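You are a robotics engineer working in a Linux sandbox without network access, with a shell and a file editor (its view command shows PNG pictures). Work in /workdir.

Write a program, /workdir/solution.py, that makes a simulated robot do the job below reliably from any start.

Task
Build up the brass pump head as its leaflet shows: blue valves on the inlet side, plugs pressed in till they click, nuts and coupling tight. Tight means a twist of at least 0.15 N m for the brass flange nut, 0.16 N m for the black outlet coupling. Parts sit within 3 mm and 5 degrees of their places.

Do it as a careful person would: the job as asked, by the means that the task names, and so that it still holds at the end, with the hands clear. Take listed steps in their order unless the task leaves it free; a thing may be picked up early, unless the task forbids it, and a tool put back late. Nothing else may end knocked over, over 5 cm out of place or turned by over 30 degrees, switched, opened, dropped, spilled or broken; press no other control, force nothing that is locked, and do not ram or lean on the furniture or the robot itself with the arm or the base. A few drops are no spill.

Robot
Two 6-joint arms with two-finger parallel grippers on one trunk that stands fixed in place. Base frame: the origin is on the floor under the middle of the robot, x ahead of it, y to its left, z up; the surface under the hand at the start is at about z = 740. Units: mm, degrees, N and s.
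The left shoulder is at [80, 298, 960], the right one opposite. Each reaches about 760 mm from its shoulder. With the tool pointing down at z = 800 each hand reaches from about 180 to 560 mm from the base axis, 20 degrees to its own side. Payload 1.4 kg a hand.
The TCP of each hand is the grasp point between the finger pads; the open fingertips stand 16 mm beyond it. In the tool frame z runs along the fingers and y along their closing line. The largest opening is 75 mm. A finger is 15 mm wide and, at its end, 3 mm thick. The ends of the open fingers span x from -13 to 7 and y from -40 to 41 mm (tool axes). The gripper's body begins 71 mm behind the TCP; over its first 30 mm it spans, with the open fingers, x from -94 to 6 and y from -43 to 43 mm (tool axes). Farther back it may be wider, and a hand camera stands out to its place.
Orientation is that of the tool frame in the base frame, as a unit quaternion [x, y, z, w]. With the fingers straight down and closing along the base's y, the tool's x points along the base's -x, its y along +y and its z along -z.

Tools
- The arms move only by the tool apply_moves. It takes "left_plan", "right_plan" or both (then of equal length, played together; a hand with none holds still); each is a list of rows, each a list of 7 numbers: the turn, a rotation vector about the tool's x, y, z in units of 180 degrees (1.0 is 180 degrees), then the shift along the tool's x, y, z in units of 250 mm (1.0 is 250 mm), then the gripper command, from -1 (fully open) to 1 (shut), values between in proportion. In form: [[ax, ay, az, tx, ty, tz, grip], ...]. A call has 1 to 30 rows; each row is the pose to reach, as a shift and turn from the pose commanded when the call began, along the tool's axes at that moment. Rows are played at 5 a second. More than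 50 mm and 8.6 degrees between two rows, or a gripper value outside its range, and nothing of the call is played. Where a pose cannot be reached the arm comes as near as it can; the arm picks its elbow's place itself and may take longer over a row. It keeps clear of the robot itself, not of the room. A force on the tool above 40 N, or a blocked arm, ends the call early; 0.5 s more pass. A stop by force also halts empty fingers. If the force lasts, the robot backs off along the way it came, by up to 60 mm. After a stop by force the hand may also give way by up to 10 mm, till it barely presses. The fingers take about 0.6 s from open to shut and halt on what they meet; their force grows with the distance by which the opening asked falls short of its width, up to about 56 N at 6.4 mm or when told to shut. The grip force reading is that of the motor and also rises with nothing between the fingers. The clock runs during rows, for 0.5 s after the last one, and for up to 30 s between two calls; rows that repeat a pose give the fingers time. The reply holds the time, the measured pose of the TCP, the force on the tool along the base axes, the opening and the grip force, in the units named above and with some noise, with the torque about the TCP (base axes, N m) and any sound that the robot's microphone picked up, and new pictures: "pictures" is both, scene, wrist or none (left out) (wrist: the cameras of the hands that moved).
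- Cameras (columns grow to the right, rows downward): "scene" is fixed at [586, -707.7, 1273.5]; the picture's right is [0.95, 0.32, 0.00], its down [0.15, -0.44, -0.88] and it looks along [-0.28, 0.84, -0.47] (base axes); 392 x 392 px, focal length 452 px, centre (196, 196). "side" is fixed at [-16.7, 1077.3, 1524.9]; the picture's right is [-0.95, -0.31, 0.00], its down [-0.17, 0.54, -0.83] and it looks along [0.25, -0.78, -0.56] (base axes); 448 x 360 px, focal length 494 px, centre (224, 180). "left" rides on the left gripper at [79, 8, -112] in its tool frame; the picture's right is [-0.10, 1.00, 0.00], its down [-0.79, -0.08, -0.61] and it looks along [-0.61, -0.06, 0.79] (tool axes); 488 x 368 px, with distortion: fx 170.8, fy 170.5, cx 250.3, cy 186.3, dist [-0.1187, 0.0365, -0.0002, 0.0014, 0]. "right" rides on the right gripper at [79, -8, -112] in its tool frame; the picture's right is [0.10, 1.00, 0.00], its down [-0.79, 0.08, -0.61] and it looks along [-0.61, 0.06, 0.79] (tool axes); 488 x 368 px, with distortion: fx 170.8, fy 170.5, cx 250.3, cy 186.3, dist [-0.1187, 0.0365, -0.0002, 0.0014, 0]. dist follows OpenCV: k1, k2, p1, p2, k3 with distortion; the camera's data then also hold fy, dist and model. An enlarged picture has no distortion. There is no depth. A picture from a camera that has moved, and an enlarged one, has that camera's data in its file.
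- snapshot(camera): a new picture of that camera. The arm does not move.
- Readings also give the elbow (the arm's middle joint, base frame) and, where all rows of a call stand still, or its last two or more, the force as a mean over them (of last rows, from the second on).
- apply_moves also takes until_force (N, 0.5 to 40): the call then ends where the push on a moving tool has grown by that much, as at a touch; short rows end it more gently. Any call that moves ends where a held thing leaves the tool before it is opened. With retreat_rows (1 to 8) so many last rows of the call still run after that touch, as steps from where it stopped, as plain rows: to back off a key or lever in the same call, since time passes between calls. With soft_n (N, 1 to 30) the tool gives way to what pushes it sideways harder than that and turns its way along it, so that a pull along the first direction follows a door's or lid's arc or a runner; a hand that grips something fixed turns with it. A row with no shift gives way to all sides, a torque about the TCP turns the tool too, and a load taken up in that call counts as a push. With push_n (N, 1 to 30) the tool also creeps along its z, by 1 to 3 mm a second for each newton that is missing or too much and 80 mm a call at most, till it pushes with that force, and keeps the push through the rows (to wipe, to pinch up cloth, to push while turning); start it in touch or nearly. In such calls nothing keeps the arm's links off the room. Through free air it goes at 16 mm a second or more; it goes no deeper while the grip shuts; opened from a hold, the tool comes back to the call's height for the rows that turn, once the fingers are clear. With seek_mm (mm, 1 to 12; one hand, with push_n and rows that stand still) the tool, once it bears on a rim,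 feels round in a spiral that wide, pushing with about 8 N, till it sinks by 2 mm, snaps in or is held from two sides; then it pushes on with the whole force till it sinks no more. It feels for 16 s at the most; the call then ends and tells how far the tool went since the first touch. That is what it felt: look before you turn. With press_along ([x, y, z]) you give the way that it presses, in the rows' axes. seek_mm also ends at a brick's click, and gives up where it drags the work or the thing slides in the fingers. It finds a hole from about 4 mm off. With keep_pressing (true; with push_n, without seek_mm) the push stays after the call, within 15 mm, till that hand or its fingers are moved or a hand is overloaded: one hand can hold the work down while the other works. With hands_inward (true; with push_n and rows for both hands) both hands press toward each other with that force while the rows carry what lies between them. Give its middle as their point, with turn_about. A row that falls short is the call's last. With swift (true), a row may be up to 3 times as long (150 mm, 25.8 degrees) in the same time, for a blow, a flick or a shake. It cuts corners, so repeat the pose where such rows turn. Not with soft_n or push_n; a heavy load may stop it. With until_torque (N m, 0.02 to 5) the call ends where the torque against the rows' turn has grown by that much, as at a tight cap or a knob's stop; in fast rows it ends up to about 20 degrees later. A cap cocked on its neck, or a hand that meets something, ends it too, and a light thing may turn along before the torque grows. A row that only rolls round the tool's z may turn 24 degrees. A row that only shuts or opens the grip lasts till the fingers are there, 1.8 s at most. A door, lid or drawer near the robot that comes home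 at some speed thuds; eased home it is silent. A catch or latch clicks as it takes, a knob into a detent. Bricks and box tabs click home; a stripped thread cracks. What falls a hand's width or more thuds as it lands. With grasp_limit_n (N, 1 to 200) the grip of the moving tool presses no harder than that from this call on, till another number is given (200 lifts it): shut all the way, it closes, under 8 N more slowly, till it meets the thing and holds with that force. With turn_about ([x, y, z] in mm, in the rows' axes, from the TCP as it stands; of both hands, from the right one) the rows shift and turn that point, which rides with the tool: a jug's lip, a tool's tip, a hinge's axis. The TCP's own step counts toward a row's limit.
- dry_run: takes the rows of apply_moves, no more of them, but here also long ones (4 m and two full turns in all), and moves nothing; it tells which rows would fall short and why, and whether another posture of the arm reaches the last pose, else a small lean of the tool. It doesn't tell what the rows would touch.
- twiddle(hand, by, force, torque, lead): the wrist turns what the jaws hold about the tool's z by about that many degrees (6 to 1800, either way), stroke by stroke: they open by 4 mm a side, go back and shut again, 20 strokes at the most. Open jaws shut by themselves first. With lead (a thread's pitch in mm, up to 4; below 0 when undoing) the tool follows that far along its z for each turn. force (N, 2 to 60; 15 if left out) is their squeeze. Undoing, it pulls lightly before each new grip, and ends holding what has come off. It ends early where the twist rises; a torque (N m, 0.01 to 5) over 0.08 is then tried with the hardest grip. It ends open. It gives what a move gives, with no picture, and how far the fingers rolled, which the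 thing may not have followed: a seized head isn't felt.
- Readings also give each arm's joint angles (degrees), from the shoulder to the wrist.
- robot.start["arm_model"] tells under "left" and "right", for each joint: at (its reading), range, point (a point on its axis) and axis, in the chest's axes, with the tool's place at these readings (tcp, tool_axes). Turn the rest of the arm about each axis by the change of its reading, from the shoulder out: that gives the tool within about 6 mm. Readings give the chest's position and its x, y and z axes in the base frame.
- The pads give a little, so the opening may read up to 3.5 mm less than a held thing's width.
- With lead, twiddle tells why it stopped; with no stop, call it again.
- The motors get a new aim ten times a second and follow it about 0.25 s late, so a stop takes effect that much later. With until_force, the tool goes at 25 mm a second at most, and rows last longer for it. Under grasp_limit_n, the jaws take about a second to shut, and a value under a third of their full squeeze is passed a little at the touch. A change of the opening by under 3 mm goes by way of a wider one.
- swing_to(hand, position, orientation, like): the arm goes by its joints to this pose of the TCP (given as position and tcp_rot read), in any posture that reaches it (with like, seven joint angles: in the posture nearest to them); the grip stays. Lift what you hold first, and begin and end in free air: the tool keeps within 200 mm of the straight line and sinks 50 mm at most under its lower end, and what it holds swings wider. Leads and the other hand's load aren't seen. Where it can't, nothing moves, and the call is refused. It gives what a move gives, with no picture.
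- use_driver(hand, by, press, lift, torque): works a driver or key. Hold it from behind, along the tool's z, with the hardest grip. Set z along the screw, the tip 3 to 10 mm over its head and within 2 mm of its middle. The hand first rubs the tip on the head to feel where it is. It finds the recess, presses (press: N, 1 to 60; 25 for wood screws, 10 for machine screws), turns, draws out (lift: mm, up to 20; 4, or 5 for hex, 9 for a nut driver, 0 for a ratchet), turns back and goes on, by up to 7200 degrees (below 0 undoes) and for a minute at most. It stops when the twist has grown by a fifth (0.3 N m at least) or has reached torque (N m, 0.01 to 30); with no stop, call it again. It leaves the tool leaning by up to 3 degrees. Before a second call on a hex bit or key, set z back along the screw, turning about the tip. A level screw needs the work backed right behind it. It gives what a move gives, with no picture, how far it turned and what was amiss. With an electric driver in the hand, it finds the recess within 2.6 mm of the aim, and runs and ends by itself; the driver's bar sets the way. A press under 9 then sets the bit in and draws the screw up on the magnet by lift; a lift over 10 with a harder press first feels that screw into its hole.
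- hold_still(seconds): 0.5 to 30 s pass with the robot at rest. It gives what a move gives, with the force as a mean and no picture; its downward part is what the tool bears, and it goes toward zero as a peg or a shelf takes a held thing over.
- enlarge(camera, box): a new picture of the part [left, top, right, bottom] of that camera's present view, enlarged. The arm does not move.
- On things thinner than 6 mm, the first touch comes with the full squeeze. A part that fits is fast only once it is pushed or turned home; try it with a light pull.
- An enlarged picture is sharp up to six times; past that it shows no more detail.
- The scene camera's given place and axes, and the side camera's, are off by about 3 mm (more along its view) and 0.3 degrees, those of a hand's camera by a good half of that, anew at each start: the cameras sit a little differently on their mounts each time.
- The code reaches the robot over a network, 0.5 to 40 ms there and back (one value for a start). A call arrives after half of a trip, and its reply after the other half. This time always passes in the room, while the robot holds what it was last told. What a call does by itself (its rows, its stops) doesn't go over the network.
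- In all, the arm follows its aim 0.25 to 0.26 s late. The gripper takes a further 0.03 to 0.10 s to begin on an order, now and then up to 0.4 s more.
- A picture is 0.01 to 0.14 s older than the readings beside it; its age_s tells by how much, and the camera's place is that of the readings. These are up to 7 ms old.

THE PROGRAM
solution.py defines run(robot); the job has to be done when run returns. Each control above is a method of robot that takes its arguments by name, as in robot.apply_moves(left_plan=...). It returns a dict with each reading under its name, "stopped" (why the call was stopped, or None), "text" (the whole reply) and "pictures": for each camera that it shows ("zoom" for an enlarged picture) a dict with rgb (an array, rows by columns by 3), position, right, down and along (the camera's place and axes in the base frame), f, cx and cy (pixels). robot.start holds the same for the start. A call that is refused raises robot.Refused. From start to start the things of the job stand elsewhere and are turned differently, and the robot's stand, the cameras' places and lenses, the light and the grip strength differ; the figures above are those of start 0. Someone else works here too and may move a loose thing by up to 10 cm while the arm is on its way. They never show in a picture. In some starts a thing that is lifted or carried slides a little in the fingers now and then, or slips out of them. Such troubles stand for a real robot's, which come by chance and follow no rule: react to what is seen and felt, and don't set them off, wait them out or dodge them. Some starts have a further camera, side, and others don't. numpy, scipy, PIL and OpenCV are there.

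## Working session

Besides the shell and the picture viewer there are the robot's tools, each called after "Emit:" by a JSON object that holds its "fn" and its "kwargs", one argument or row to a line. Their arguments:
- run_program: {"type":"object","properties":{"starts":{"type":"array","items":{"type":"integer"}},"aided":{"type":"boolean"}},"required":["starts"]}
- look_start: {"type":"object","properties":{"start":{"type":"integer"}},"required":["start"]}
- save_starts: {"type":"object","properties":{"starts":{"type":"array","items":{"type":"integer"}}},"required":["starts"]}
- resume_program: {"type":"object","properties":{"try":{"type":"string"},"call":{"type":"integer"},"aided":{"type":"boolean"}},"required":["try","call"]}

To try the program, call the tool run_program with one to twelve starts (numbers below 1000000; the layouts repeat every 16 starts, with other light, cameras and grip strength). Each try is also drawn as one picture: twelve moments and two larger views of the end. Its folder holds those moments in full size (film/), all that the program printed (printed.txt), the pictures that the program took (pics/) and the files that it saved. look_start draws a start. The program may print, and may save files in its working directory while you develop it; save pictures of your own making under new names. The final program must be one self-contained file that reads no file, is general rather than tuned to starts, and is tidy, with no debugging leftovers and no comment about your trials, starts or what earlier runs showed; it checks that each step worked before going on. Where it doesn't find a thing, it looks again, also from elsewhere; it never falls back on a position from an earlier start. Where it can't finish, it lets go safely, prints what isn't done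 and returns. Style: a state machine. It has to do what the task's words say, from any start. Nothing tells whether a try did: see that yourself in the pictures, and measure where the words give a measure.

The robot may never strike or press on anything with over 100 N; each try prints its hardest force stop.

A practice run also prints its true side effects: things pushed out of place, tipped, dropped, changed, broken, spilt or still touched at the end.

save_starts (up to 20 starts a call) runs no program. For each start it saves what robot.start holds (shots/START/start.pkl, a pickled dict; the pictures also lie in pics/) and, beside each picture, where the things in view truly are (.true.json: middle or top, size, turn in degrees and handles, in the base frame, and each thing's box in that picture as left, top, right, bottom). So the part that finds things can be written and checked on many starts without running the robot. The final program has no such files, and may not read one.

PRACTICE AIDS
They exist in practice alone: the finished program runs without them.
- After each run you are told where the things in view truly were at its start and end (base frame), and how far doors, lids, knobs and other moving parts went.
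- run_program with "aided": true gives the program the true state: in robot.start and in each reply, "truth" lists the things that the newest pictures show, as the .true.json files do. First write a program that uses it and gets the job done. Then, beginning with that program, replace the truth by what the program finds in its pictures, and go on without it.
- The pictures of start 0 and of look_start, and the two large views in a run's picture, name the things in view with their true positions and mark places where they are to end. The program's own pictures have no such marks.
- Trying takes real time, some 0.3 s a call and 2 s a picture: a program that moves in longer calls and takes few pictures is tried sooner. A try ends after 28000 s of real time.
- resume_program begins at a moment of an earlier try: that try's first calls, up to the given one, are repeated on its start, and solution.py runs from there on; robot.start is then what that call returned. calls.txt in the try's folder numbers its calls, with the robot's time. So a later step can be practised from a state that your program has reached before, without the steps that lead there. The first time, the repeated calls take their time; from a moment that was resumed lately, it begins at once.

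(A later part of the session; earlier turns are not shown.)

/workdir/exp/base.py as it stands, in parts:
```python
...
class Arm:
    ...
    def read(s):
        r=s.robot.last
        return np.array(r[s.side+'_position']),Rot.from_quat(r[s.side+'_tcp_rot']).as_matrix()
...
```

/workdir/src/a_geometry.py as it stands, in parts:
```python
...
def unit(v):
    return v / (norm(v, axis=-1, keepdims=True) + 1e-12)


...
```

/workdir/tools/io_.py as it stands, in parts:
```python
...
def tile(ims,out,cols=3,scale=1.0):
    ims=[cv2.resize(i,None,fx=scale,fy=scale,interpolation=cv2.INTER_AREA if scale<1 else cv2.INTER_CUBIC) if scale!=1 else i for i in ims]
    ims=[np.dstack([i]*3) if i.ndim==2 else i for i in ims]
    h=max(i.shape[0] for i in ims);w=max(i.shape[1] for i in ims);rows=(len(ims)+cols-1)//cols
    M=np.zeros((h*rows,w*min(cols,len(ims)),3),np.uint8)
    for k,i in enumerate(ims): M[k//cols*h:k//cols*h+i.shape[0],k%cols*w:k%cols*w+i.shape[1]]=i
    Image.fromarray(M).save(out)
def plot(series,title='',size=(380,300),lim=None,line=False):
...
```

Emit:
{"fn": "run_program", "kwargs": {
  "starts": [22,27,19,23,18]
}}

```text
start 22: the program ran to its end; ended at 2308 s after 1073 calls; force stops 0; side effects: none; picture: runs/015_start22/film.png
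truly, at the start (base frame, mm): blue check valve middle [414.0, 183.0, 755.0], turned -119.0 degrees; blue check valve middle [347.0, 183.0, 755.0], turned 83.0 degrees; blue check valve middle [386.0, 120.0, 755.0], turned -56.0 degrees; black valve cover middle [269.0, -36.0, 756.0], turned -81.0 degrees; red check valve middle [308.0, 263.0, 755.0], turned -134.0 degrees; red check valve middle [285.0, 190.0, 755.0], turned -130.0 degrees; red check valve middle [261.0, 271.0, 755.0], turned -122.0 degrees; black valve cover middle [331.0, -34.0, 756.0], turned -87.0 degrees; large jetter middle [352.0, -239.0, 753.0], turned -149.0 degrees; valve plug middle [411.0, 273.0, 750.0], turned 92.0 degrees; valve plug middle [560.0, 321.0, 750.0], turned 7.0 degrees; valve plug middle [326.0, 99.0, 750.0], turned -109.0 degrees; brass flange nut middle [288.0, -170.0, 747.0], turned -110.0 degrees; brass flange nut middle [494.0, -224.0, 747.0], turned -29.0 degrees; valve plug middle [474.0, 290.0, 750.0], turned 100.0 degrees; valve plug middle [528.0, 134.0, 750.0], turned 21.0 degrees
truly, at the end (base frame, mm): blue check valve middle [414.0, 183.0, 755.0], turned -119.0 degrees; blue check valve middle [347.0, 183.0, 755.0], turned 83.0 degrees; blue check valve middle [428.0, -18.0, 789.0], turned -79.0 degrees; black valve cover middle [428.0, -17.0, 808.0], turned -90.0 degrees; red check valve middle [308.0, 263.0, 755.0], turned -134.0 degrees; red check valve middle [285.0, 190.0, 755.0], turned -130.0 degrees; red check valve middle [261.0, 271.0, 755.0], turned -122.0 degrees; black valve cover middle [331.0, -34.0, 756.0], turned -87.0 degrees; large jetter middle [455.0, -145.0, 811.0], turned -158.0 degrees; valve plug middle [411.0, 273.0, 750.0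], turned 92.0 degrees; valve plug middle [560.0, 321.0, 750.0], turned 7.0 degrees; valve plug middle [326.0, 99.0, 750.0], turned -109.0 degrees; brass flange nut middle [288.0, -170.0, 747.0], turned -110.0 degrees; brass flange nut middle [428.0, -93.0, 833.0], turned -136.0 degrees; valve plug middle [474.0, 290.0, 750.0], turned 100.0 degrees; valve plug middle [528.0, 134.0, 750.0], turned 21.0 degrees
INSERT: the left arm can't reach there
SCREW: the right arm was stopped: stopped in row 2 (right hand): the held thing left the tool; the commanded pose is now the measured one
calls 1073 sim 2307 real 3564 cpu 149

start 27: the program ran to its end; ended at 3451 s after 1595 calls; force stops 0; side effects: none; picture: runs/015_start27/film.png
truly, at the start (base frame, mm): blue check valve middle [471.0, 196.0, 755.0], turned 129.0 degrees; blue check valve middle [394.0, 317.0, 755.0], turned 69.0 degrees; blue check valve middle [373.0, 78.0, 755.0], turned -28.0 degrees; black valve cover middle [320.0, -32.0, 756.0], turned -90.0 degrees; red check valve middle [271.0, -32.0, 755.0], turned -7.0 degrees; red check valve middle [323.0, 108.0, 755.0], turned -21.0 degrees; red check valve middle [610.0, 21.0, 755.0], turned -161.0 degrees; black valve cover middle [378.0, -57.0, 756.0], turned -91.0 degrees; large jetter middle [270.0, -295.0, 753.0], turned -121.0 degrees; valve plug middle [568.0, 145.0, 750.0], turned -100.0 degrees; valve plug middle [292.0, 246.0, 750.0], turned -122.0 degrees; valve plug middle [376.0, 140.0, 750.0], turned -112.0 degrees; brass flange nut middle [388.0, -241.0, 747.0], turned -72.0 degrees; brass flange nut middle [277.0, -164.0, 747.0], turned 85.0 degrees; valve plug middle [514.0, 357.0, 750.0], turned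 164.0 degrees; valve plug middle [417.0, 266.0, 750.0], turned -7.0 degrees
truly, at the end (base frame, mm): blue check valve middle [471.0, 196.0, 755.0], turned 129.0 degrees; blue check valve middle [394.0, 317.0, 755.0], turned 69.0 degrees; blue check valve middle [478.0, -17.0, 789.0], turned -21.0 degrees; black valve cover middle [320.0, -32.0, 756.0], turned -90.0 degrees; red check valve middle [271.0, -32.0, 755.0], turned -7.0 degrees; red check valve middle [323.0, 108.0, 755.0], turned -21.0 degrees; red check valve middle [610.0, 21.0, 755.0], turned -161.0 degrees; black valve cover middle [412.0, -37.0, 751.0], turned -90.0 degrees; large jetter middle [270.0, -295.0, 753.0], turned -121.0 degrees; valve plug middle [478.0, -17.0, 798.0], turned -113.0 degrees; valve plug middle [292.0, 246.0, 750.0], turned -122.0 degrees; valve plug middle [376.0, 140.0, 750.0], turned -112.0 degrees; brass flange nut middle [478.0, -93.0, 823.0], turned -85.0 degrees; brass flange nut middle [381.0, -185.0, 747.0], turned 44.0 degrees; valve plug middle [514.0, 357.0, 750.0], turned 164.0 degrees; valve plug middle [417.0, 266.0, 750.0], turned -7.0 degrees
SCREW: the right arm was stopped: stopped in row 2 (right hand): the held thing left the tool; the commanded pose is now the measured one
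SCREW: the right arm was stopped: stopped in row 2 (right hand): the held thing left the tool; the commanded pose is now the measured one
SCREW: the right arm was stopped: stopped in row 1 (right hand): the held thing left the tool; the commanded pose is now the measured one
SCREW: the right arm was stopped: stopped in row 1 (right hand): the held thing left the tool; the commanded pose is now the measured one
not done: nut at (-27.0, -76.0)
calls 1595 sim 3451 real 4983 cpu 192

start 19: the program ran to its end; ended at 3128 s after 1364 calls; force stops 0; side effects: none; picture: runs/015_start19/film.png
truly, at the start (base frame, mm): blue check valve middle [578.0, 271.0, 755.0], turned 92.0 degrees; blue check valve middle [170.0, -64.0, 755.0], turned -27.0 degrees; blue check valve middle [443.0, 154.0, 755.0], turned 91.0 degrees; black valve cover middle [220.0, -82.0, 756.0], turned -90.0 degrees; red check valve middle [499.0, 141.0, 755.0], turned -9.0 degrees; red check valve middle [312.0, 95.0, 755.0], turned 87.0 degrees; red check valve middle [420.0, 299.0, 755.0], turned -90.0 degrees; black valve cover middle [286.0, -72.0, 756.0], turned -91.0 degrees; large jetter middle [538.0, -157.0, 753.0], turned 12.0 degrees; valve plug middle [331.0, 147.0, 750.0], turned 34.0 degrees; valve plug middle [597.0, 197.0, 750.0], turned -15.0 degrees; valve plug middle [519.0, -62.0, 750.0], turned -167.0 degrees; brass flange nut middle [299.0, -207.0, 747.0], turned -117.0 degrees; brass flange nut middle [477.0, -387.0, 747.0], turned 43.0 degrees; valve plug middle [511.0, 65.0, 750.0], turned -150.0 degrees; valve plug middle [232.0, 248.0, 750.0], turned -111.0 degrees
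truly, at the end (base frame, mm): blue check valve middle [578.0, 271.0, 755.0], turned 92.0 degrees; blue check valve middle [170.0, -64.0, 755.0], turned -27.0 degrees; blue check valve middle [381.0, -67.0, 793.0], turned 80.0 degrees; black valve cover middle [220.0, -82.0, 756.0], turned -90.0 degrees; red check valve middle [499.0, 141.0, 755.0], turned -9.0 degrees; red check valve middle [312.0, 95.0, 755.0], turned 87.0 degrees; red check valve middle [420.0, 299.0, 755.0], turned -90.0 degrees; black valve cover middle [378.0, -68.0, 812.0], turned -90.0 degrees; large jetter middle [538.0, -157.0, 753.0], turned 12.0 degrees; valve plug middle [331.0, 147.0, 750.0], turned 34.0 degrees; valve plug middle [597.0, 197.0, 750.0], turned -15.0 degrees; valve plug middle [318.0, -81.0, 753.0], turned -94.0 degrees; brass flange nut middle [378.0, -143.0, 823.0], turned 139.0 degrees; brass flange nut middle [373.0, -174.0, 759.0], turned -99.0 degrees; valve plug middle [511.0, 65.0, 750.0], turned -150.0 degrees; valve plug middle [232.0, 248.0, 750.0], turned -111.0 degrees
INSERT: the left arm can't reach there
APPROACH: the cover doesn't lie as it did
SCREW: the right arm was stopped: stopped in row 1 (right hand): the held thing left the tool; the commanded pose is now the measured one
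SCREW: the right arm was stopped: stopped in row 1 (right hand): the held thing left the tool; the commanded pose is now the measured one
SCREW: the right arm was stopped: stopped in row 1 (right hand): the held thing left the tool; the commanded pose is now the measured one
SCREW: the right arm was stopped: stopped in row 1 (right hand): the held thing left the tool; the commanded pose is now the measured one
not done: nut at (-27.0, -76.0)
calls 1364 sim 3128 real 4829 cpu 188

start 23: the program ran to its end; ended at 1045 s after 637 calls; force stops 0; side effects: none; picture: runs/015_start23/film.png
truly, at the start (base frame, mm): blue check valve middle [465.0, 192.0, 755.0], turned -1.0 degrees; blue check valve middle [436.0, 54.0, 755.0], turned 158.0 degrees; blue check valve middle [506.0, 110.0, 755.0], turned -76.0 degrees; black valve cover middle [380.0, -72.0, 756.0], turned -90.0 degrees; red check valve middle [340.0, 156.0, 755.0], turned 157.0 degrees; red check valve middle [642.0, 131.0, 755.0], turned 77.0 degrees; red check valve middle [321.0, -150.0, 755.0], turned 13.0 degrees; black valve cover middle [430.0, -82.0, 756.0], turned -90.0 degrees; large jetter middle [360.0, -325.0, 753.0], turned -178.0 degrees; valve plug middle [431.0, 103.0, 750.0], turned -130.0 degrees; valve plug middle [691.0, 15.0, 750.0], turned 86.0 degrees; valve plug middle [364.0, 68.0, 750.0], turned 61.0 degrees; brass flange nut middle [584.0, -280.0, 747.0], turned 48.0 degrees; brass flange nut middle [679.0, -183.0, 747.0], turned 23.0 degrees; valve plug middle [688.0, 234.0, 750.0], turned 63.0 degrees; valve plug middle [396.0, 176.0, 750.0], turned 43.0 degrees
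truly, at the end (base frame, mm): blue check valve middle [465.0, 192.0, 755.0], turned -1.0 degrees; blue check valve middle [527.0, -68.0, 789.0], turned 137.0 degrees; blue check valve middle [506.0, 110.0, 755.0], turned -76.0 degrees; black valve cover middle [380.0, -72.0, 756.0], turned -90.0 degrees; red check valve middle [340.0, 156.0, 755.0], turned 157.0 degrees; red check valve middle [642.0, 131.0, 755.0], turned 77.0 degrees; red check valve middle [321.0, -150.0, 755.0], turned 13.0 degrees; black valve cover middle [528.0, -67.0, 812.0], turned -90.0 degrees; large jetter middle [555.0, -195.0, 811.0], turned -117.0 degrees; valve plug middle [431.0, 103.0, 750.0], turned -130.0 degrees; valve plug middle [528.0, -67.0, 798.0], turned 70.0 degrees; valve plug middle [364.0, 68.0, 750.0], turned 61.0 degrees; brass flange nut middle [587.0, -278.0, 747.0], turned 42.0 degrees; brass flange nut middle [679.0, -183.0, 747.0], turned 23.0 degrees; valve plug middle [688.0, 234.0, 750.0], turned 63.0 degrees; valve plug middle [396.0, 176.0, 750.0], turned 43.0 degrees
INSERT: the right arm can't reach there
GRASP: the right arm was stopped: stopped in row 6 (right hand): the held thing left the tool; the commanded pose is now the measured one
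SCREW: the right arm was stopped: stopped in row 2 (right hand): the held thing left the tool; the commanded pose is now the measured one
not done: coupling at (0.0, -128.0)
calls 637 sim 1041 real 1406 cpu 135

start 18: the program ran to its end; ended at 151 s after 121 calls; force stops 0; side effects: none; picture: runs/015_start18/film.png
truly, at the start (base frame, mm): blue check valve middle [466.0, 219.0, 755.0], turned 26.0 degrees; blue check valve middle [235.0, 285.0, 755.0], turned 135.0 degrees; blue check valve middle [378.0, 236.0, 755.0], turned -166.0 degrees; black valve cover middle [220.0, -32.0, 756.0], turned -90.0 degrees; red check valve middle [544.0, 24.0, 755.0], turned 118.0 degrees; red check valve middle [211.0, 171.0, 755.0], turned -149.0 degrees; red check valve middle [514.0, -23.0, 755.0], turned 34.0 degrees; black valve cover middle [280.0, -32.0, 756.0], turned -90.0 degrees; large jetter middle [373.0, -221.0, 753.0], turned -180.0 degrees; valve plug middle [447.0, 271.0, 750.0], turned -100.0 degrees; valve plug middle [519.0, -92.0, 750.0], turned -154.0 degrees; valve plug middle [177.0, 37.0, 750.0], turned 2.0 degrees; brass flange nut middle [314.0, -221.0, 747.0], turned -67.0 degrees; brass flange nut middle [259.0, -162.0, 747.0], turned 101.0 degrees; valve plug middle [440.0, 140.0, 750.0], turned 112.0 degrees; valve plug middle [219.0, 101.0, 750.0], turned -44.0 degrees
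truly, at the end (base frame, mm): blue check valve middle [383.0, -23.0, 801.0], turned 33.0 degrees; blue check valve middle [235.0, 285.0, 755.0], turned 135.0 degrees; blue check valve middle [378.0, 236.0, 755.0], turned -166.0 degrees; black valve cover middle [220.0, -32.0, 756.0], turned -90.0 degrees; red check valve middle [544.0, 24.0, 755.0], turned 118.0 degrees; red check valve middle [211.0, 171.0, 755.0], turned -149.0 degrees; red check valve middle [514.0, -23.0, 755.0], turned 34.0 degrees; black valve cover middle [280.0, -32.0, 756.0], turned -90.0 degrees; large jetter middle [373.0, -221.0, 753.0], turned -180.0 degrees; valve plug middle [447.0, 271.0, 750.0], turned -100.0 degrees; valve plug middle [524.0, -96.0, 753.0], turned -149.0 degrees; valve plug middle [177.0, 37.0, 750.0], turned 2.0 degrees; brass flange nut middle [314.0, -221.0, 747.0], turned -67.0 degrees; brass flange nut middle [259.0, -162.0, 747.0], turned 101.0 degrees; valve plug middle [440.0, 140.0, 750.0], turned 112.0 degrees; valve plug middle [219.0, 101.0, 750.0], turned -44.0 degrees
APPROACH: the blue valve doesn't lie as it did
INSERT: the left arm can't reach there
GRASP: the fingers didn't close on the plug
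APPROACH: the plug doesn't lie as it did
not done: plug at (-27.0, 0.0)
calls 121 sim 151 real 228 cpu 49
```

```bash
cd /workdir && cat > /tmp/tr.py <<'E'
from dev import *
import re
D={}
for f in sorted(glob.glob('runs/015_*/notes.txt')):
    L=open(f).read().split('\n')
    for i,l in enumerate(L):
        if 'TRY' in l:
            k=l.split()[3]; v=[np.array(x.split(),float) for x in re.findall(r'\[([-\d. e+]+)\]',l)]
            nx=[x for x in L[i+1:i+6]]; wig=None
            if 'WIG' in L[i+1]: wig=np.array(re.findall(r'\[([-\d. e+]+)\]',L[i+1])[0].split(),float)
            D.setdefault(k,[]).append(dict(run=f[14:16],pred=v[0],at=v[1],lead=v[2],F=v[3],eye=v[4],wig=wig))
ims=[]
for k,T in D.items():
    print(k)
    for t in T:
        e=unit(t['eye'][:2]); R=np.array([e,[-e[1],e[0]]]); t['p']=R@t['pred'][:2]; t['a']=R@t['at'][:2]
    for r in sorted(set(t['run'] for t in T)):
        print(' ',r,' | '.join(f"{t['p'][0]:.1f},{t['p'][1]:.1f}>{t['a'][0]:.1f},{t['a'][1]:.1f},{t['at'][2]:.1f}"+(f" y{t['at'][5]:.1f}" if k=='cover' else '')+('' if t['wig'] is None else f" W{t['wig'][2]:.1f}") for t in T if t['run']==r)[:260])
    ims.append(plot([[t['a'] for t in T if t['at'][2]>-3.3] or [[0,0]],[t['a'] for t in T if t['at'][2]<-3.3],[t['p'] for t in T if t['at'][2]<-3.3]],k,(400,400),((-4,-4),(4,4))))
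tile(ims,'view/a.png',3)
E
./py /tmp/tr.py
```

```text
blue_valve
  18 1.1,0.5>-0.6,0.8,-10.2 | 1.7,0.7>-1.5,0.9,-11.1 | 1.4,1.0>1.9,1.2,-1.6 W-1.3
  19 1.0,0.5>-0.6,0.1,-8.9 | 2.4,0.7>2.4,0.7,-1.0 W-0.8
  22 1.7,-2.1>1.7,-1.9,-1.2 W-0.5
  23 1.6,1.7>1.3,1.6,-1.0 W-3.0
  27 1.2,-0.6>0.0,-0.3,-7.2 | 2.1,0.9>0.7,0.2,-6.3 | 1.7,2.5>1.0,2.5,0.2 W-7.5 | 3.0,3.2>2.8,3.3,0.3 W0.4 | 3.0,4.2>1.2,4.3,0.5 W0.2 | 1.8,2.5>1.6,2.6,-0.3 W-4.7 | -0.4,-0.2>-0.6,-0.4,-7.6
plug
  19 9.0,0.4>4.6,-0.7,10.7 W3.6 | 11.6,-6.1>11.1,-6.9,0.2 W0.6 | 12.4,-5.1>12.2,-5.2,0.1 W0.3 | 12.7,-4.4>12.5,-4.5,-0.1 W0.5 | 12.7,-4.4>12.6,-4.5,0.1 W0.5 | 12.9,-4.3>12.6,-4.4,0.2 W0.8 | 13.1,-4.1>12.7,-4.1,0.0 W0.5 | 17.8,-11.2>23.4,-14.0,-7.0
  22 5.1,-3.6>1.7,-4.8,10.7 W11.4 | 6.8,-4.1>3.8,-4.7,9.9 W11.2 | 7.8,-4.2>5.1,-4.7,9.3 W10.4 | 7.7,-5.2>5.1,-6.2,9.2 W10.0 | 8.4,-5.9>5.9,-6.6,8.7 W8.7 | 10.3,-5.5>9.6,-5.1,4.5 W4.0 | 9.6,-4.4>11.1,-4.4,2.3 W1.5 | 6.5,-5.6>11.2,-5.3,0.9 W1.4 | 20.8,1.3>26.9,3.4,-5
  23 2.4,1.6>-3.7,0.4,4.5 W0.4 | 0.5,0.8>-0.3,0.8,-0.4 W-1.2 | 1.1,1.2>0.4,0.8,-0.5 W-1.5 | 0.4,1.5>0.1,1.1,-0.5 W-1.7 | 0.7,1.7>0.4,1.8,-0.4 W-0.7 | 2.3,2.6>-0.2,2.0,-0.4 W-1.9 | 0.3,2.6>-1.7,-0.0,-2.6 W-6.4
  27 0.7,-0.0>-0.5,-0.3,-5.5 | 0.7,-0.4>-0.5,-0.1,-6.3 | 2.9,-0.4>2.1,-0.3,-0.4 W-0.6 | 2.2,-1.9>1.6,-1.5,-0.5 W-0.3 | 1.6,-2.2>1.0,-1.8,-0.4 W-2.7 | 1.5,-0.8>-0.4,-0.3,-2.4 W-6.6 | 2.0,0.4>1.8,0.4,-0.6 W-0.7 | -1.0,-0.2>-3.3,-0.4,5.6 W-1.2 | -0.4,0.4>-0.8,-0.3,-4.
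cover
  19 0.1,-2.2>0.6,-2.7,-2.0 y-0.0 W-1.5 | -1.1,1.0>0.6,-1.7,-12.5 y0.2 | -0.3,-3.6>0.1,-4.2,-1.9 y-0.5 W-2.1 | 1.2,-1.0>2.2,-1.8,-2.2 y-0.4 W-2.0 | -0.8,-2.7>-0.8,-2.6,-6.2 y1.5 | -0.1,-0.2>0.7,-1.3,-12.9 y-0.2 | 2.3,-2.5>3.0,-3.1,-2.3 y-0.4 W-2.2 | 1.2,-1.7>2.4,-2
  22 4.5,0.7>4.1,1.2,-2.2 y0.9 W-2.4 | 1.6,1.3>2.9,0.9,-2.9 y0.4 W-2.7 | 3.4,0.9>3.4,1.6,-3.1 y0.0 W-2.7 | 1.0,-1.6>1.9,-1.8,-2.9 y0.2 W-2.7 | 6.4,3.6>6.9,4.4,-2.8 y-0.1 W-2.7 | -3.0,-2.0>-1.5,-1.5,-6.3 y0.5 | -0.5,0.2>0.2,1.2,-15.4 y-0.4
  23 -2.6,3.9>-2.5,4.0,-0.4 y-0.5 W-0.5 | -0.1,-0.5>-0.5,0.3,-12.5 y-0.1 | -0.0,-0.5>-0.1,1.3,-7.9 y-0.5 | -1.1,-1.5>-0.2,0.6,-11.4 y0.2 | -0.3,-0.7>-0.1,1.1,-6.7 y-0.2 | -0.3,-0.0>-0.3,0.5,-11.8 y0.2 | -0.4,-0.6>-0.5,1.0,-6.7 y-0.2
  27 7.4,-3.9>7.9,-4.6,-3.2 y-1.1 W-7.0 | -1.1,0.1>1.7,-3.0,-10.2 y-1.0 | 5.4,-10.5>7.5,-12.8,-9.7 y0.2 | 1.1,-3.1>5.2,-5.8,-10.2 y-1.5 | 6.6,-10.4>8.2,-12.4,-9.4 y-0.1 | 3.7,1.3>7.4,-2.0,-8.9 y-0.8 | 7.2,-8.9>9.1,-11.7,-11.2 y-0.1
nut
  19 1.1,-1.0>-0.6,-0.5,-4.6 | -0.2,0.3>-0.4,-0.4,-5.5 | 0.6,0.0>-0.5,-0.2,-5.8 | -2.2,0.8>-0.5,-0.2,-5.8 | 1.7,-0.5>2.1,-0.6,0.1 W0.3 | 2.6,0.2>2.5,0.2,0.3 W0.4 | 3.5,-0.4>3.2,-0.4,0.2 W0.5 | -0.6,0.1>-0.4,-0.3,-5.2 | 0.9,0.7>-0.1,0.7,0.5 W1.1 | -0.3,-0.2>-0.9,-0.
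  22 -0.8,6.5>-1.8,7.2,1.1 W1.4 | 1.4,2.6>0.9,2.6,0.7 W1.0 | 3.4,1.9>3.1,1.8,0.3 W0.8 | 2.6,2.5>2.8,2.5,-0.0 W0.7 | 3.0,-0.1>3.5,0.0,0.1 W0.5 | 2.5,-0.9>2.3,-0.8,-0.2 W0.1 | 0.9,-1.2>-1.0,0.3,-5.8 | 0.8,0.4>-1.1,0.4,-2.6 W-2.1 | 1.6,2.2>1.7,2.1,0.0 W0.8 | 0.6,0.4>-
  27 1.5,0.9>-0.2,-0.3,-5.2 | 2.0,0.7>-0.4,-0.1,-5.4 | 2.9,-0.5>2.1,-0.8,-0.0 W0.2 | 0.8,-0.3>-0.5,-0.3,-5.8 | 0.6,0.1>-0.8,-0.1,-5.6 | 2.0,-0.9>1.7,-1.0,-0.3 W0.1 | -0.3,-0.2>-0.8,-0.2,-6.1 | 2.6,1.4>2.2,1.3,0.2 W0.6 | 3.2,-1.8>2.8,-1.7,0.2 W0.5 | 3.4,-1.2>3.3,-1.
jetter
  22 2.4,-0.8>-0.4,-0.5,-5.8 | 0.1,0.1>-0.3,0.3,-9.2 | 0.4,-0.6>-0.3,-0.5,-8.9 | -3.2,-0.4>-0.2,-0.4,-10.0 | 0.4,-0.2>-0.2,-0.0,-8.3 | -2.4,-0.1>-1.0,0.1,-11.8 | 0.7,-0.1>-0.2,0.1,-7.4
  23 1.3,0.9>0.5,0.9,-5.4 | -0.1,3.3>0.5,2.2,-3.9 | -0.7,2.4>-0.0,1.1,-5.2 | 1.8,1.7>1.0,0.8,-5.1 | 0.2,1.4>0.6,1.3,-5.0 | 1.2,-0.5>0.9,-0.8,-4.9 | -5.9,0.5>-5.2,0.1,-6.7
coupling
  22 0.2,1.4>-0.2,1.1,-1.1 W-0.9 | 3.5,0.5>2.9,0.2,-1.5 W-1.1 | 4.7,0.2>2.3,-0.4,6.0 W1.3 | 3.4,1.2>2.7,1.4,-1.7 W-1.3 | 2.1,1.3>2.4,1.1,-1.3 W-1.2 | 2.0,1.1>2.8,0.9,-1.8 W-1.4 | 5.5,1.2>2.9,0.9,5.4 W5.9 | -2.6,0.8>-2.5,0.0,-10.0
  23 1.3,-0.9>1.3,-1.1,-0.5 W-0.3 | -0.2,-0.1>-0.5,-0.1,-5.4 | 0.9,-0.1>0.8,-0.6,-1.6 W-1.6 | 2.4,-0.6>2.3,-0.8,-1.1 W-1.4 | 1.2,-2.0>1.4,-2.0,-1.2 W-1.3 | 1.8,-1.8>1.7,-1.7,-0.9 W-1.0 | 2.7,-1.4>3.0,-1.4,-0.8 W-0.9
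```

View /workdir/view/a.png

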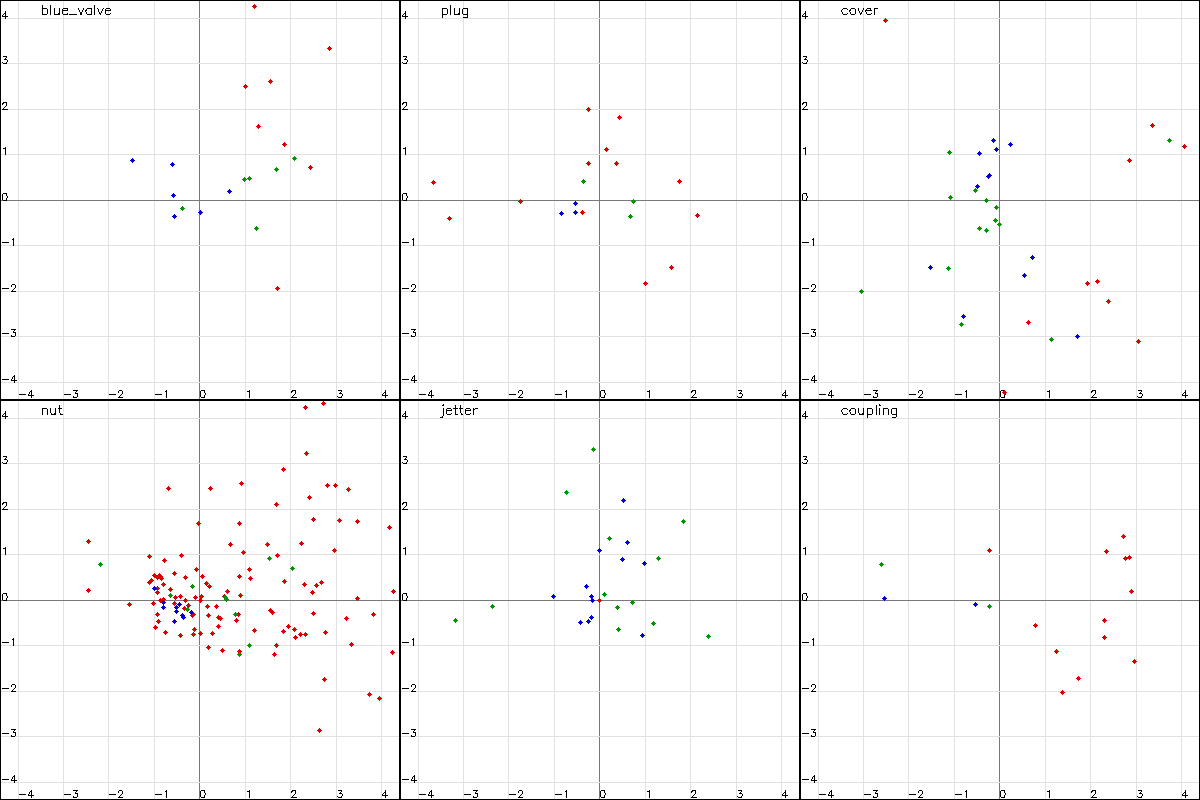

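```bash
cd /workdir && grep -v "identify" runs/015_start19/notes.txt | cut -c1-260 | sed -n 4,62p
```

```text
[63 64s] CHOOSE blue valve (-27.0, 0.0)
[63 64s]   plan None
[63 64s]   plan left 5.12 [-22. 32. 111. 14. -2. -7.] lean 20
[63 64s] APPROACH
[66 73s]   plan left 4.72 [-22. 32. 111. 13. -2. -7.] lean 20
[66 73s] GRASP
[67 77s]   down [0.12 -0.86 0.54]
[70 80s] ALIGN
[72 83s]   held 0.68 [-0.5 0.3 -0.56 0.1 0.03 -0.] slid 0.66 [-2.22 0.85 -0.5 1.95 6.74 -0.01]
[72 83s]   sight 0.73 658 [1.31 0.65 -0.94]
[74 85s]   held 0.69 [0.05 -0.08 0.08 -0.22 -0.16 0.] slid 0.70 [-0.18 -0.01 0.37 -0.34 -0.42 0.]
[74 85s] INSERT
[76 87s]   held 0.55 [0.56 -0.17 0.04 -0.3 -0.81 -0.] slid 0.57 [0.95 -0.32 -0.01 -0.57 -1.75 -0.]
[76 87s] TRY blue_valve pred [-0.99 0.44 -0.] at [0.31 -0.51 -8.86 -0.03 0.05 -0.] lead [0.19 1.28 0.05 0.63 0.11 0.36] F [-3. 1.9 1.2] eye [-74. 86. 108.]
[79 90s]   held 0.72 [-0.37 0.05 -0.17 -0.06 0.44 0.] slid 0.72 [-0.31 0. -0.37 -0.06 0.84 -0.]
[81 92s]   held 0.71 [-0.01 -0.04 -0.04 -0.19 0.2 -0.] slid 0.71 [0.21 -0.15 -0.32 -0.25 0.41 -0.]
[81 92s] TRY blue_valve pred [-2.04 1.37 -0.] at [-2.12 1.38 -1.04 1.07 -0.21 -0.] lead [0.15 2.16 0.09 -0.26 0.23 0.03] F [-5. 5.2 4.4] eye [-75. 88. 117.]
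[82 99s] WIG [-2.49 0.81 -0.8 1.01 -0.13 -0.] F [-2.1 4.1 4.1]
[84 105s]    >> apply_moves the left tool went since the first touch: [2.5, -2.1, -21.6] | stopped in row 2 (left hand): it sank and bears again, or is held from two sides; the commanded pose is now the measured one
[85 106s] the left arm was stopped: stopped in row 2 (left hand): it sank and bears again, or is held from two sides; the commanded pose is now the measured one
[85 106s] SEEK [0.61 -0.69 -22.29 0.68 0.11 -0.] F [1.6 -1.6 0.1]
[87 107s]   held 0.27 [-0.13 0.05 0.05 0.08 0.19 0.] slid 0.45 [13.32 -3.89 9.15 -8.82 -31.73 -0.34]
[87 107s]  after [10.29 -11.29 -13.53 -20.9 22.72 -0.]
[88 109s] MISHAP the left arm can't reach there
[88 109s] RECOVER
[91 112s] CHOOSE plug (-27.0, 0.0)
[91 112s]   plan right 5.40 [28. 58. 68. 35. 1. -1.] lean 20
[91 112s] APPROACH
[96 121s]   plan right 4.93 [28. 58. 67. 36. 1. -1.] lean 20
[96 121s] GRASP
[98 128s]   down [-3.31 -2.32 -7.87]
[101 131s] ALIGN
[103 133s]   held 0.56 [0.26 -0.33 0.03 0.65 -0.74 -0.02] slid 0.57 [0.32 -0.28 0.04 1.02 -0.94 -0.04]
[105 135s]   held 0.57 [-0.04 0.01 0.09 0.36 -0.12 -0.] slid 0.58 [-0.3 -0.16 0.34 0.53 -0.06 -0.]
[105 135s] INSERT
[107 138s]   held 0.57 [0.02 -0.07 0.09 0.09 -0.07 -0.] slid 0.58 [-0.24 -0.25 0.34 0.1 -0.07 -0.01]
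[107 138s] TRY plug pred [-5.73 -6.96 0.] at [-3.62 -2.94 10.74 1.11 -0.45 0.] lead [0.19 4.1 0.59 -1.03 0.71 0.33] F [-7.1 -4.1 16.4] eye [-81. -90. 113.]
[108 145s] WIG [-11.11 -2.27 3.58 3.01 -0.37 0.] F [-0.7 1. 5.6]
[111 148s]   held 0.56 [-0.01 -0.01 0.04 0.08 0.12 -0.] slid 0.57 [-0.17 -0.09 0.17 0.14 0.21 -0.]
[111 148s]   sight 0.74 443 [-1.05 -0.37 -0.6]
[113 150s]   held 0.55 [-0. 0.08 -0. 0.14 -0.12 0.] slid 0.55 [0.06 0.12 -0.04 0.25 -0.11 0.01]
[113 150s]   sight 0.73 443 [1.03 -0.68 0.11]
[113 150s] TRY plug pred [-12.33 -4.41 0.] at [-12.64 -3.46 0.23 3.5 0.05 0.] lead [0.09 2.84 -0.43 -0.51 0.6 -0.29] F [-5.1 -3.8 11.4] eye [-84. -91. 106.]
[114 156s] WIG [-11.62 -3.07 0.63 3.44 -0.13 0.] F [-2.1 -0.9 8.2]
[117 160s]   held 0.55 [-0.02 -0.04 -0. 0.12 0.14 -0.] slid 0.56 [-0.1 -0.09 0.06 0.17 0.22 -0.01]
[119 162s]   held 0.56 [-0.05 0.03 0.03 0.05 0.09 0.] slid 0.56 [-0.22 -0.08 0.17 0.05 0.15 0.]
[119 162s] TRY plug pred [-12.09 -5.74 0.] at [-12.03 -5.58 0.06 2.87 0.49 0.] lead [0.16 2.76 0.17 -0.54 0.42 -0.22] F [-5.9 -3.9 11.4] eye [-84. -93. 106.]
[120 168s] WIG [-10.98 -5.51 0.33 2.79 0.36 0.] F [-3.9 -2.1 7.9]
[123 172s]   held 0.56 [-0.01 -0.03 0.01 0.07 0.1 -0.] slid 0.56 [-0.1 -0.07 0.07 0.1 0.16 -0.]
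[125 174s]   held 0.55 [-0.05 0.03 0.02 0.09 0.11 0.] slid 0.55 [-0.18 -0.04 0.13 0.13 0.18 0.]
[125 174s] TRY plug pred [-11.83 -6.49 0.] at [-11.72 -6.28 -0.08 2.87 0.52 0.] lead [0.25 2.7 0.23 -0.47 0.45 0.03] F [-3.7 -2.3 11.9] eye [-84. -93. 105.]
[126 180s] WIG [-11.49 -5.53 0.53 2.9 0.3 0.] F [-2.3 -1.7 8.4]
[129 184s]   held 0.55 [-0.03 0.05 0.01 0.07 0. 0.] slid 0.55 [-0.07 0.04 0.04 0.14 0.03 0.01]
[131 186s]   held 0.56 [-0. -0.04 0. 0.07 0.07 -0.] slid 0.57 [-0.04 -0.06 0.04 0.08 0.09 -0.01]
[131 186s] TRY plug pred [-11.84 -6.4 0.] at [-11.78 -6.29 0.06 2.68 0.48 0.] lead [0.2 2.75 0.14 -0.54 0.43 0.33] F [-5.7 -3.6 12.] eye [-85. -93. 105.]
[132 192s] WIG [-11.14 -5.66 0.47 2.66 0.22 0.] F [-1. -0.5 9.1]
[135 196s]   held 0.56 [-0.01 0. 0.02 0. -0. 0.] slid 0.56 [-0.07 -0.04 0.07 -0.02 -0. 0.]
[137 198s]   held 0.56 [-0. -0.01 0.01 0.02 0.03 -0.] slid 0.57 [-0.03 -0.03 0.05 0.02 0.02 -0.]
[137 198s] TRY plug pred [-11.81 -6.7 0.] at [-11.7 -6.43 0.22 3.05 0.8 0.] lead [0.17 2.63 -0.13 -0.8 0.5 -0.23] F [-7.4 -3.9 11.4] eye [-84. -93. 106.]
```

```bash
cd /workdir && grep -h -B1 -A0 "SEEK" runs/015_*/notes.txt | grep ">>" | cut -d' ' -f8- | sed 's/[-0-9.]\+/N/g' | sort | uniq -c | sort -rn | cut -c1-330; grep -n -m1 -A16 "SCREW" runs/015_start22/notes.txt | cut -c1-260
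```

```text
    121 the right tool went since the first touch: [N, N, N]
      7 the left tool went since the first touch: [N, N, N]
253:[345 685s] SCREW
254-[345 685s] strokes right [10. 118.95 -61.05]
255-[347 689s]   sight 0.65 576 [-1.21 -0.62 -0.52]
256-[347 689s]   seated 0.77 186 [0.02 0.23 7.32] -33.69 -0.05
257-[351 702s] STROKE 0 False [167.41 165.82 165.82] start err [-0.18 -0.2 0.6] dz -1.54 w 20.80 18.60 F [-4.5 -2.9 1.9] T [0. -0.01 0.04] lead [-0.08 1.52 -0.35 1.16 -0.18 2.22] 
258-[356 714s]   seated 0.77 178 [-0.05 -0.01 7.08] -179.85 19.65
259-[360 725s] STROKE 1 False [181.17 179.3 345.12] start err [0.81 -1.54 0.94] dz -0.87 w 18.60 18.60 F [-4.3 -2.5 0.9] T [0.1 0. 0.07] lead [-0.21 1.42 -0.24 0.84 0.07 2.27] 
260-[364 731s]   seated 0.75 181 [0.27 -0.02 6.51] 0.88 0.03
261-[367 740s] STROKE 2 False [141.88 140.15 485.27] start err [-0.51 -0.6 1.55] dz -1.46 w 20.80 18.60 F [-5.4 -3.7 0.9] T [0.03 0.06 0.07] lead [-0.1 1.23 -0.26 0.57 0.29 2.29] 
262-[372 752s]   seated 0.77 177 [-0.07 -0.02 6.18] -119.40 19.87
263-[375 762s] STROKE 3 False [182.03 180.32 665.59] start err [0.22 -0.93 2.22] dz -0.73 w 18.60 18.60 F [-6.4 -3.3 1.8] T [0.07 0.02 0.05] lead [-0.17 1.63 -0.49 1.06 0.33 2.17] 
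264-[380 772s]   seated 0.75 183 [0.29 0.11 5.28] 60.65 0.37
265-[383 780s] STROKE 4 False [141.16 139.28 804.87] start err [-1.41 -0.81 1.54] dz -1.63 w 20.80 18.60 F [-8.3 -4.7 0.2] T [0.06 0.04 0.07] lead [-0.07 1.37 -0.61 0.76 0.21 2.47] 
266-[387 788s]   seated 0.75 177 [-0.09 -0.04 5.23] -59.19 19.44
267-[390 800s] STROKE 5 False [182.69 181.46 986.33] start err [0.66 -1.1 0.44] dz -0.91 w 18.60 18.60 F [-4.3 -1.5 1.6] T [0.04 0.01 0.08] lead [-0.17 1.41 -0.36 0.78 0.12 1.65] 
268-[395 809s]   seated 0.75 182 [0.24 -0.04 4.49] 120.45 1.11
269-[398 818s] STROKE 6 False [140.18 138.51 1124.84] start err [-0.84 -1.68 0.49] dz -1.33 w 20.80 18.60 F [-6.3 -3.3 1.7] T [0.06 0.07 0.06] lead [-0.13 1.43 -0.63 0.87 0.14 2.17] 
```

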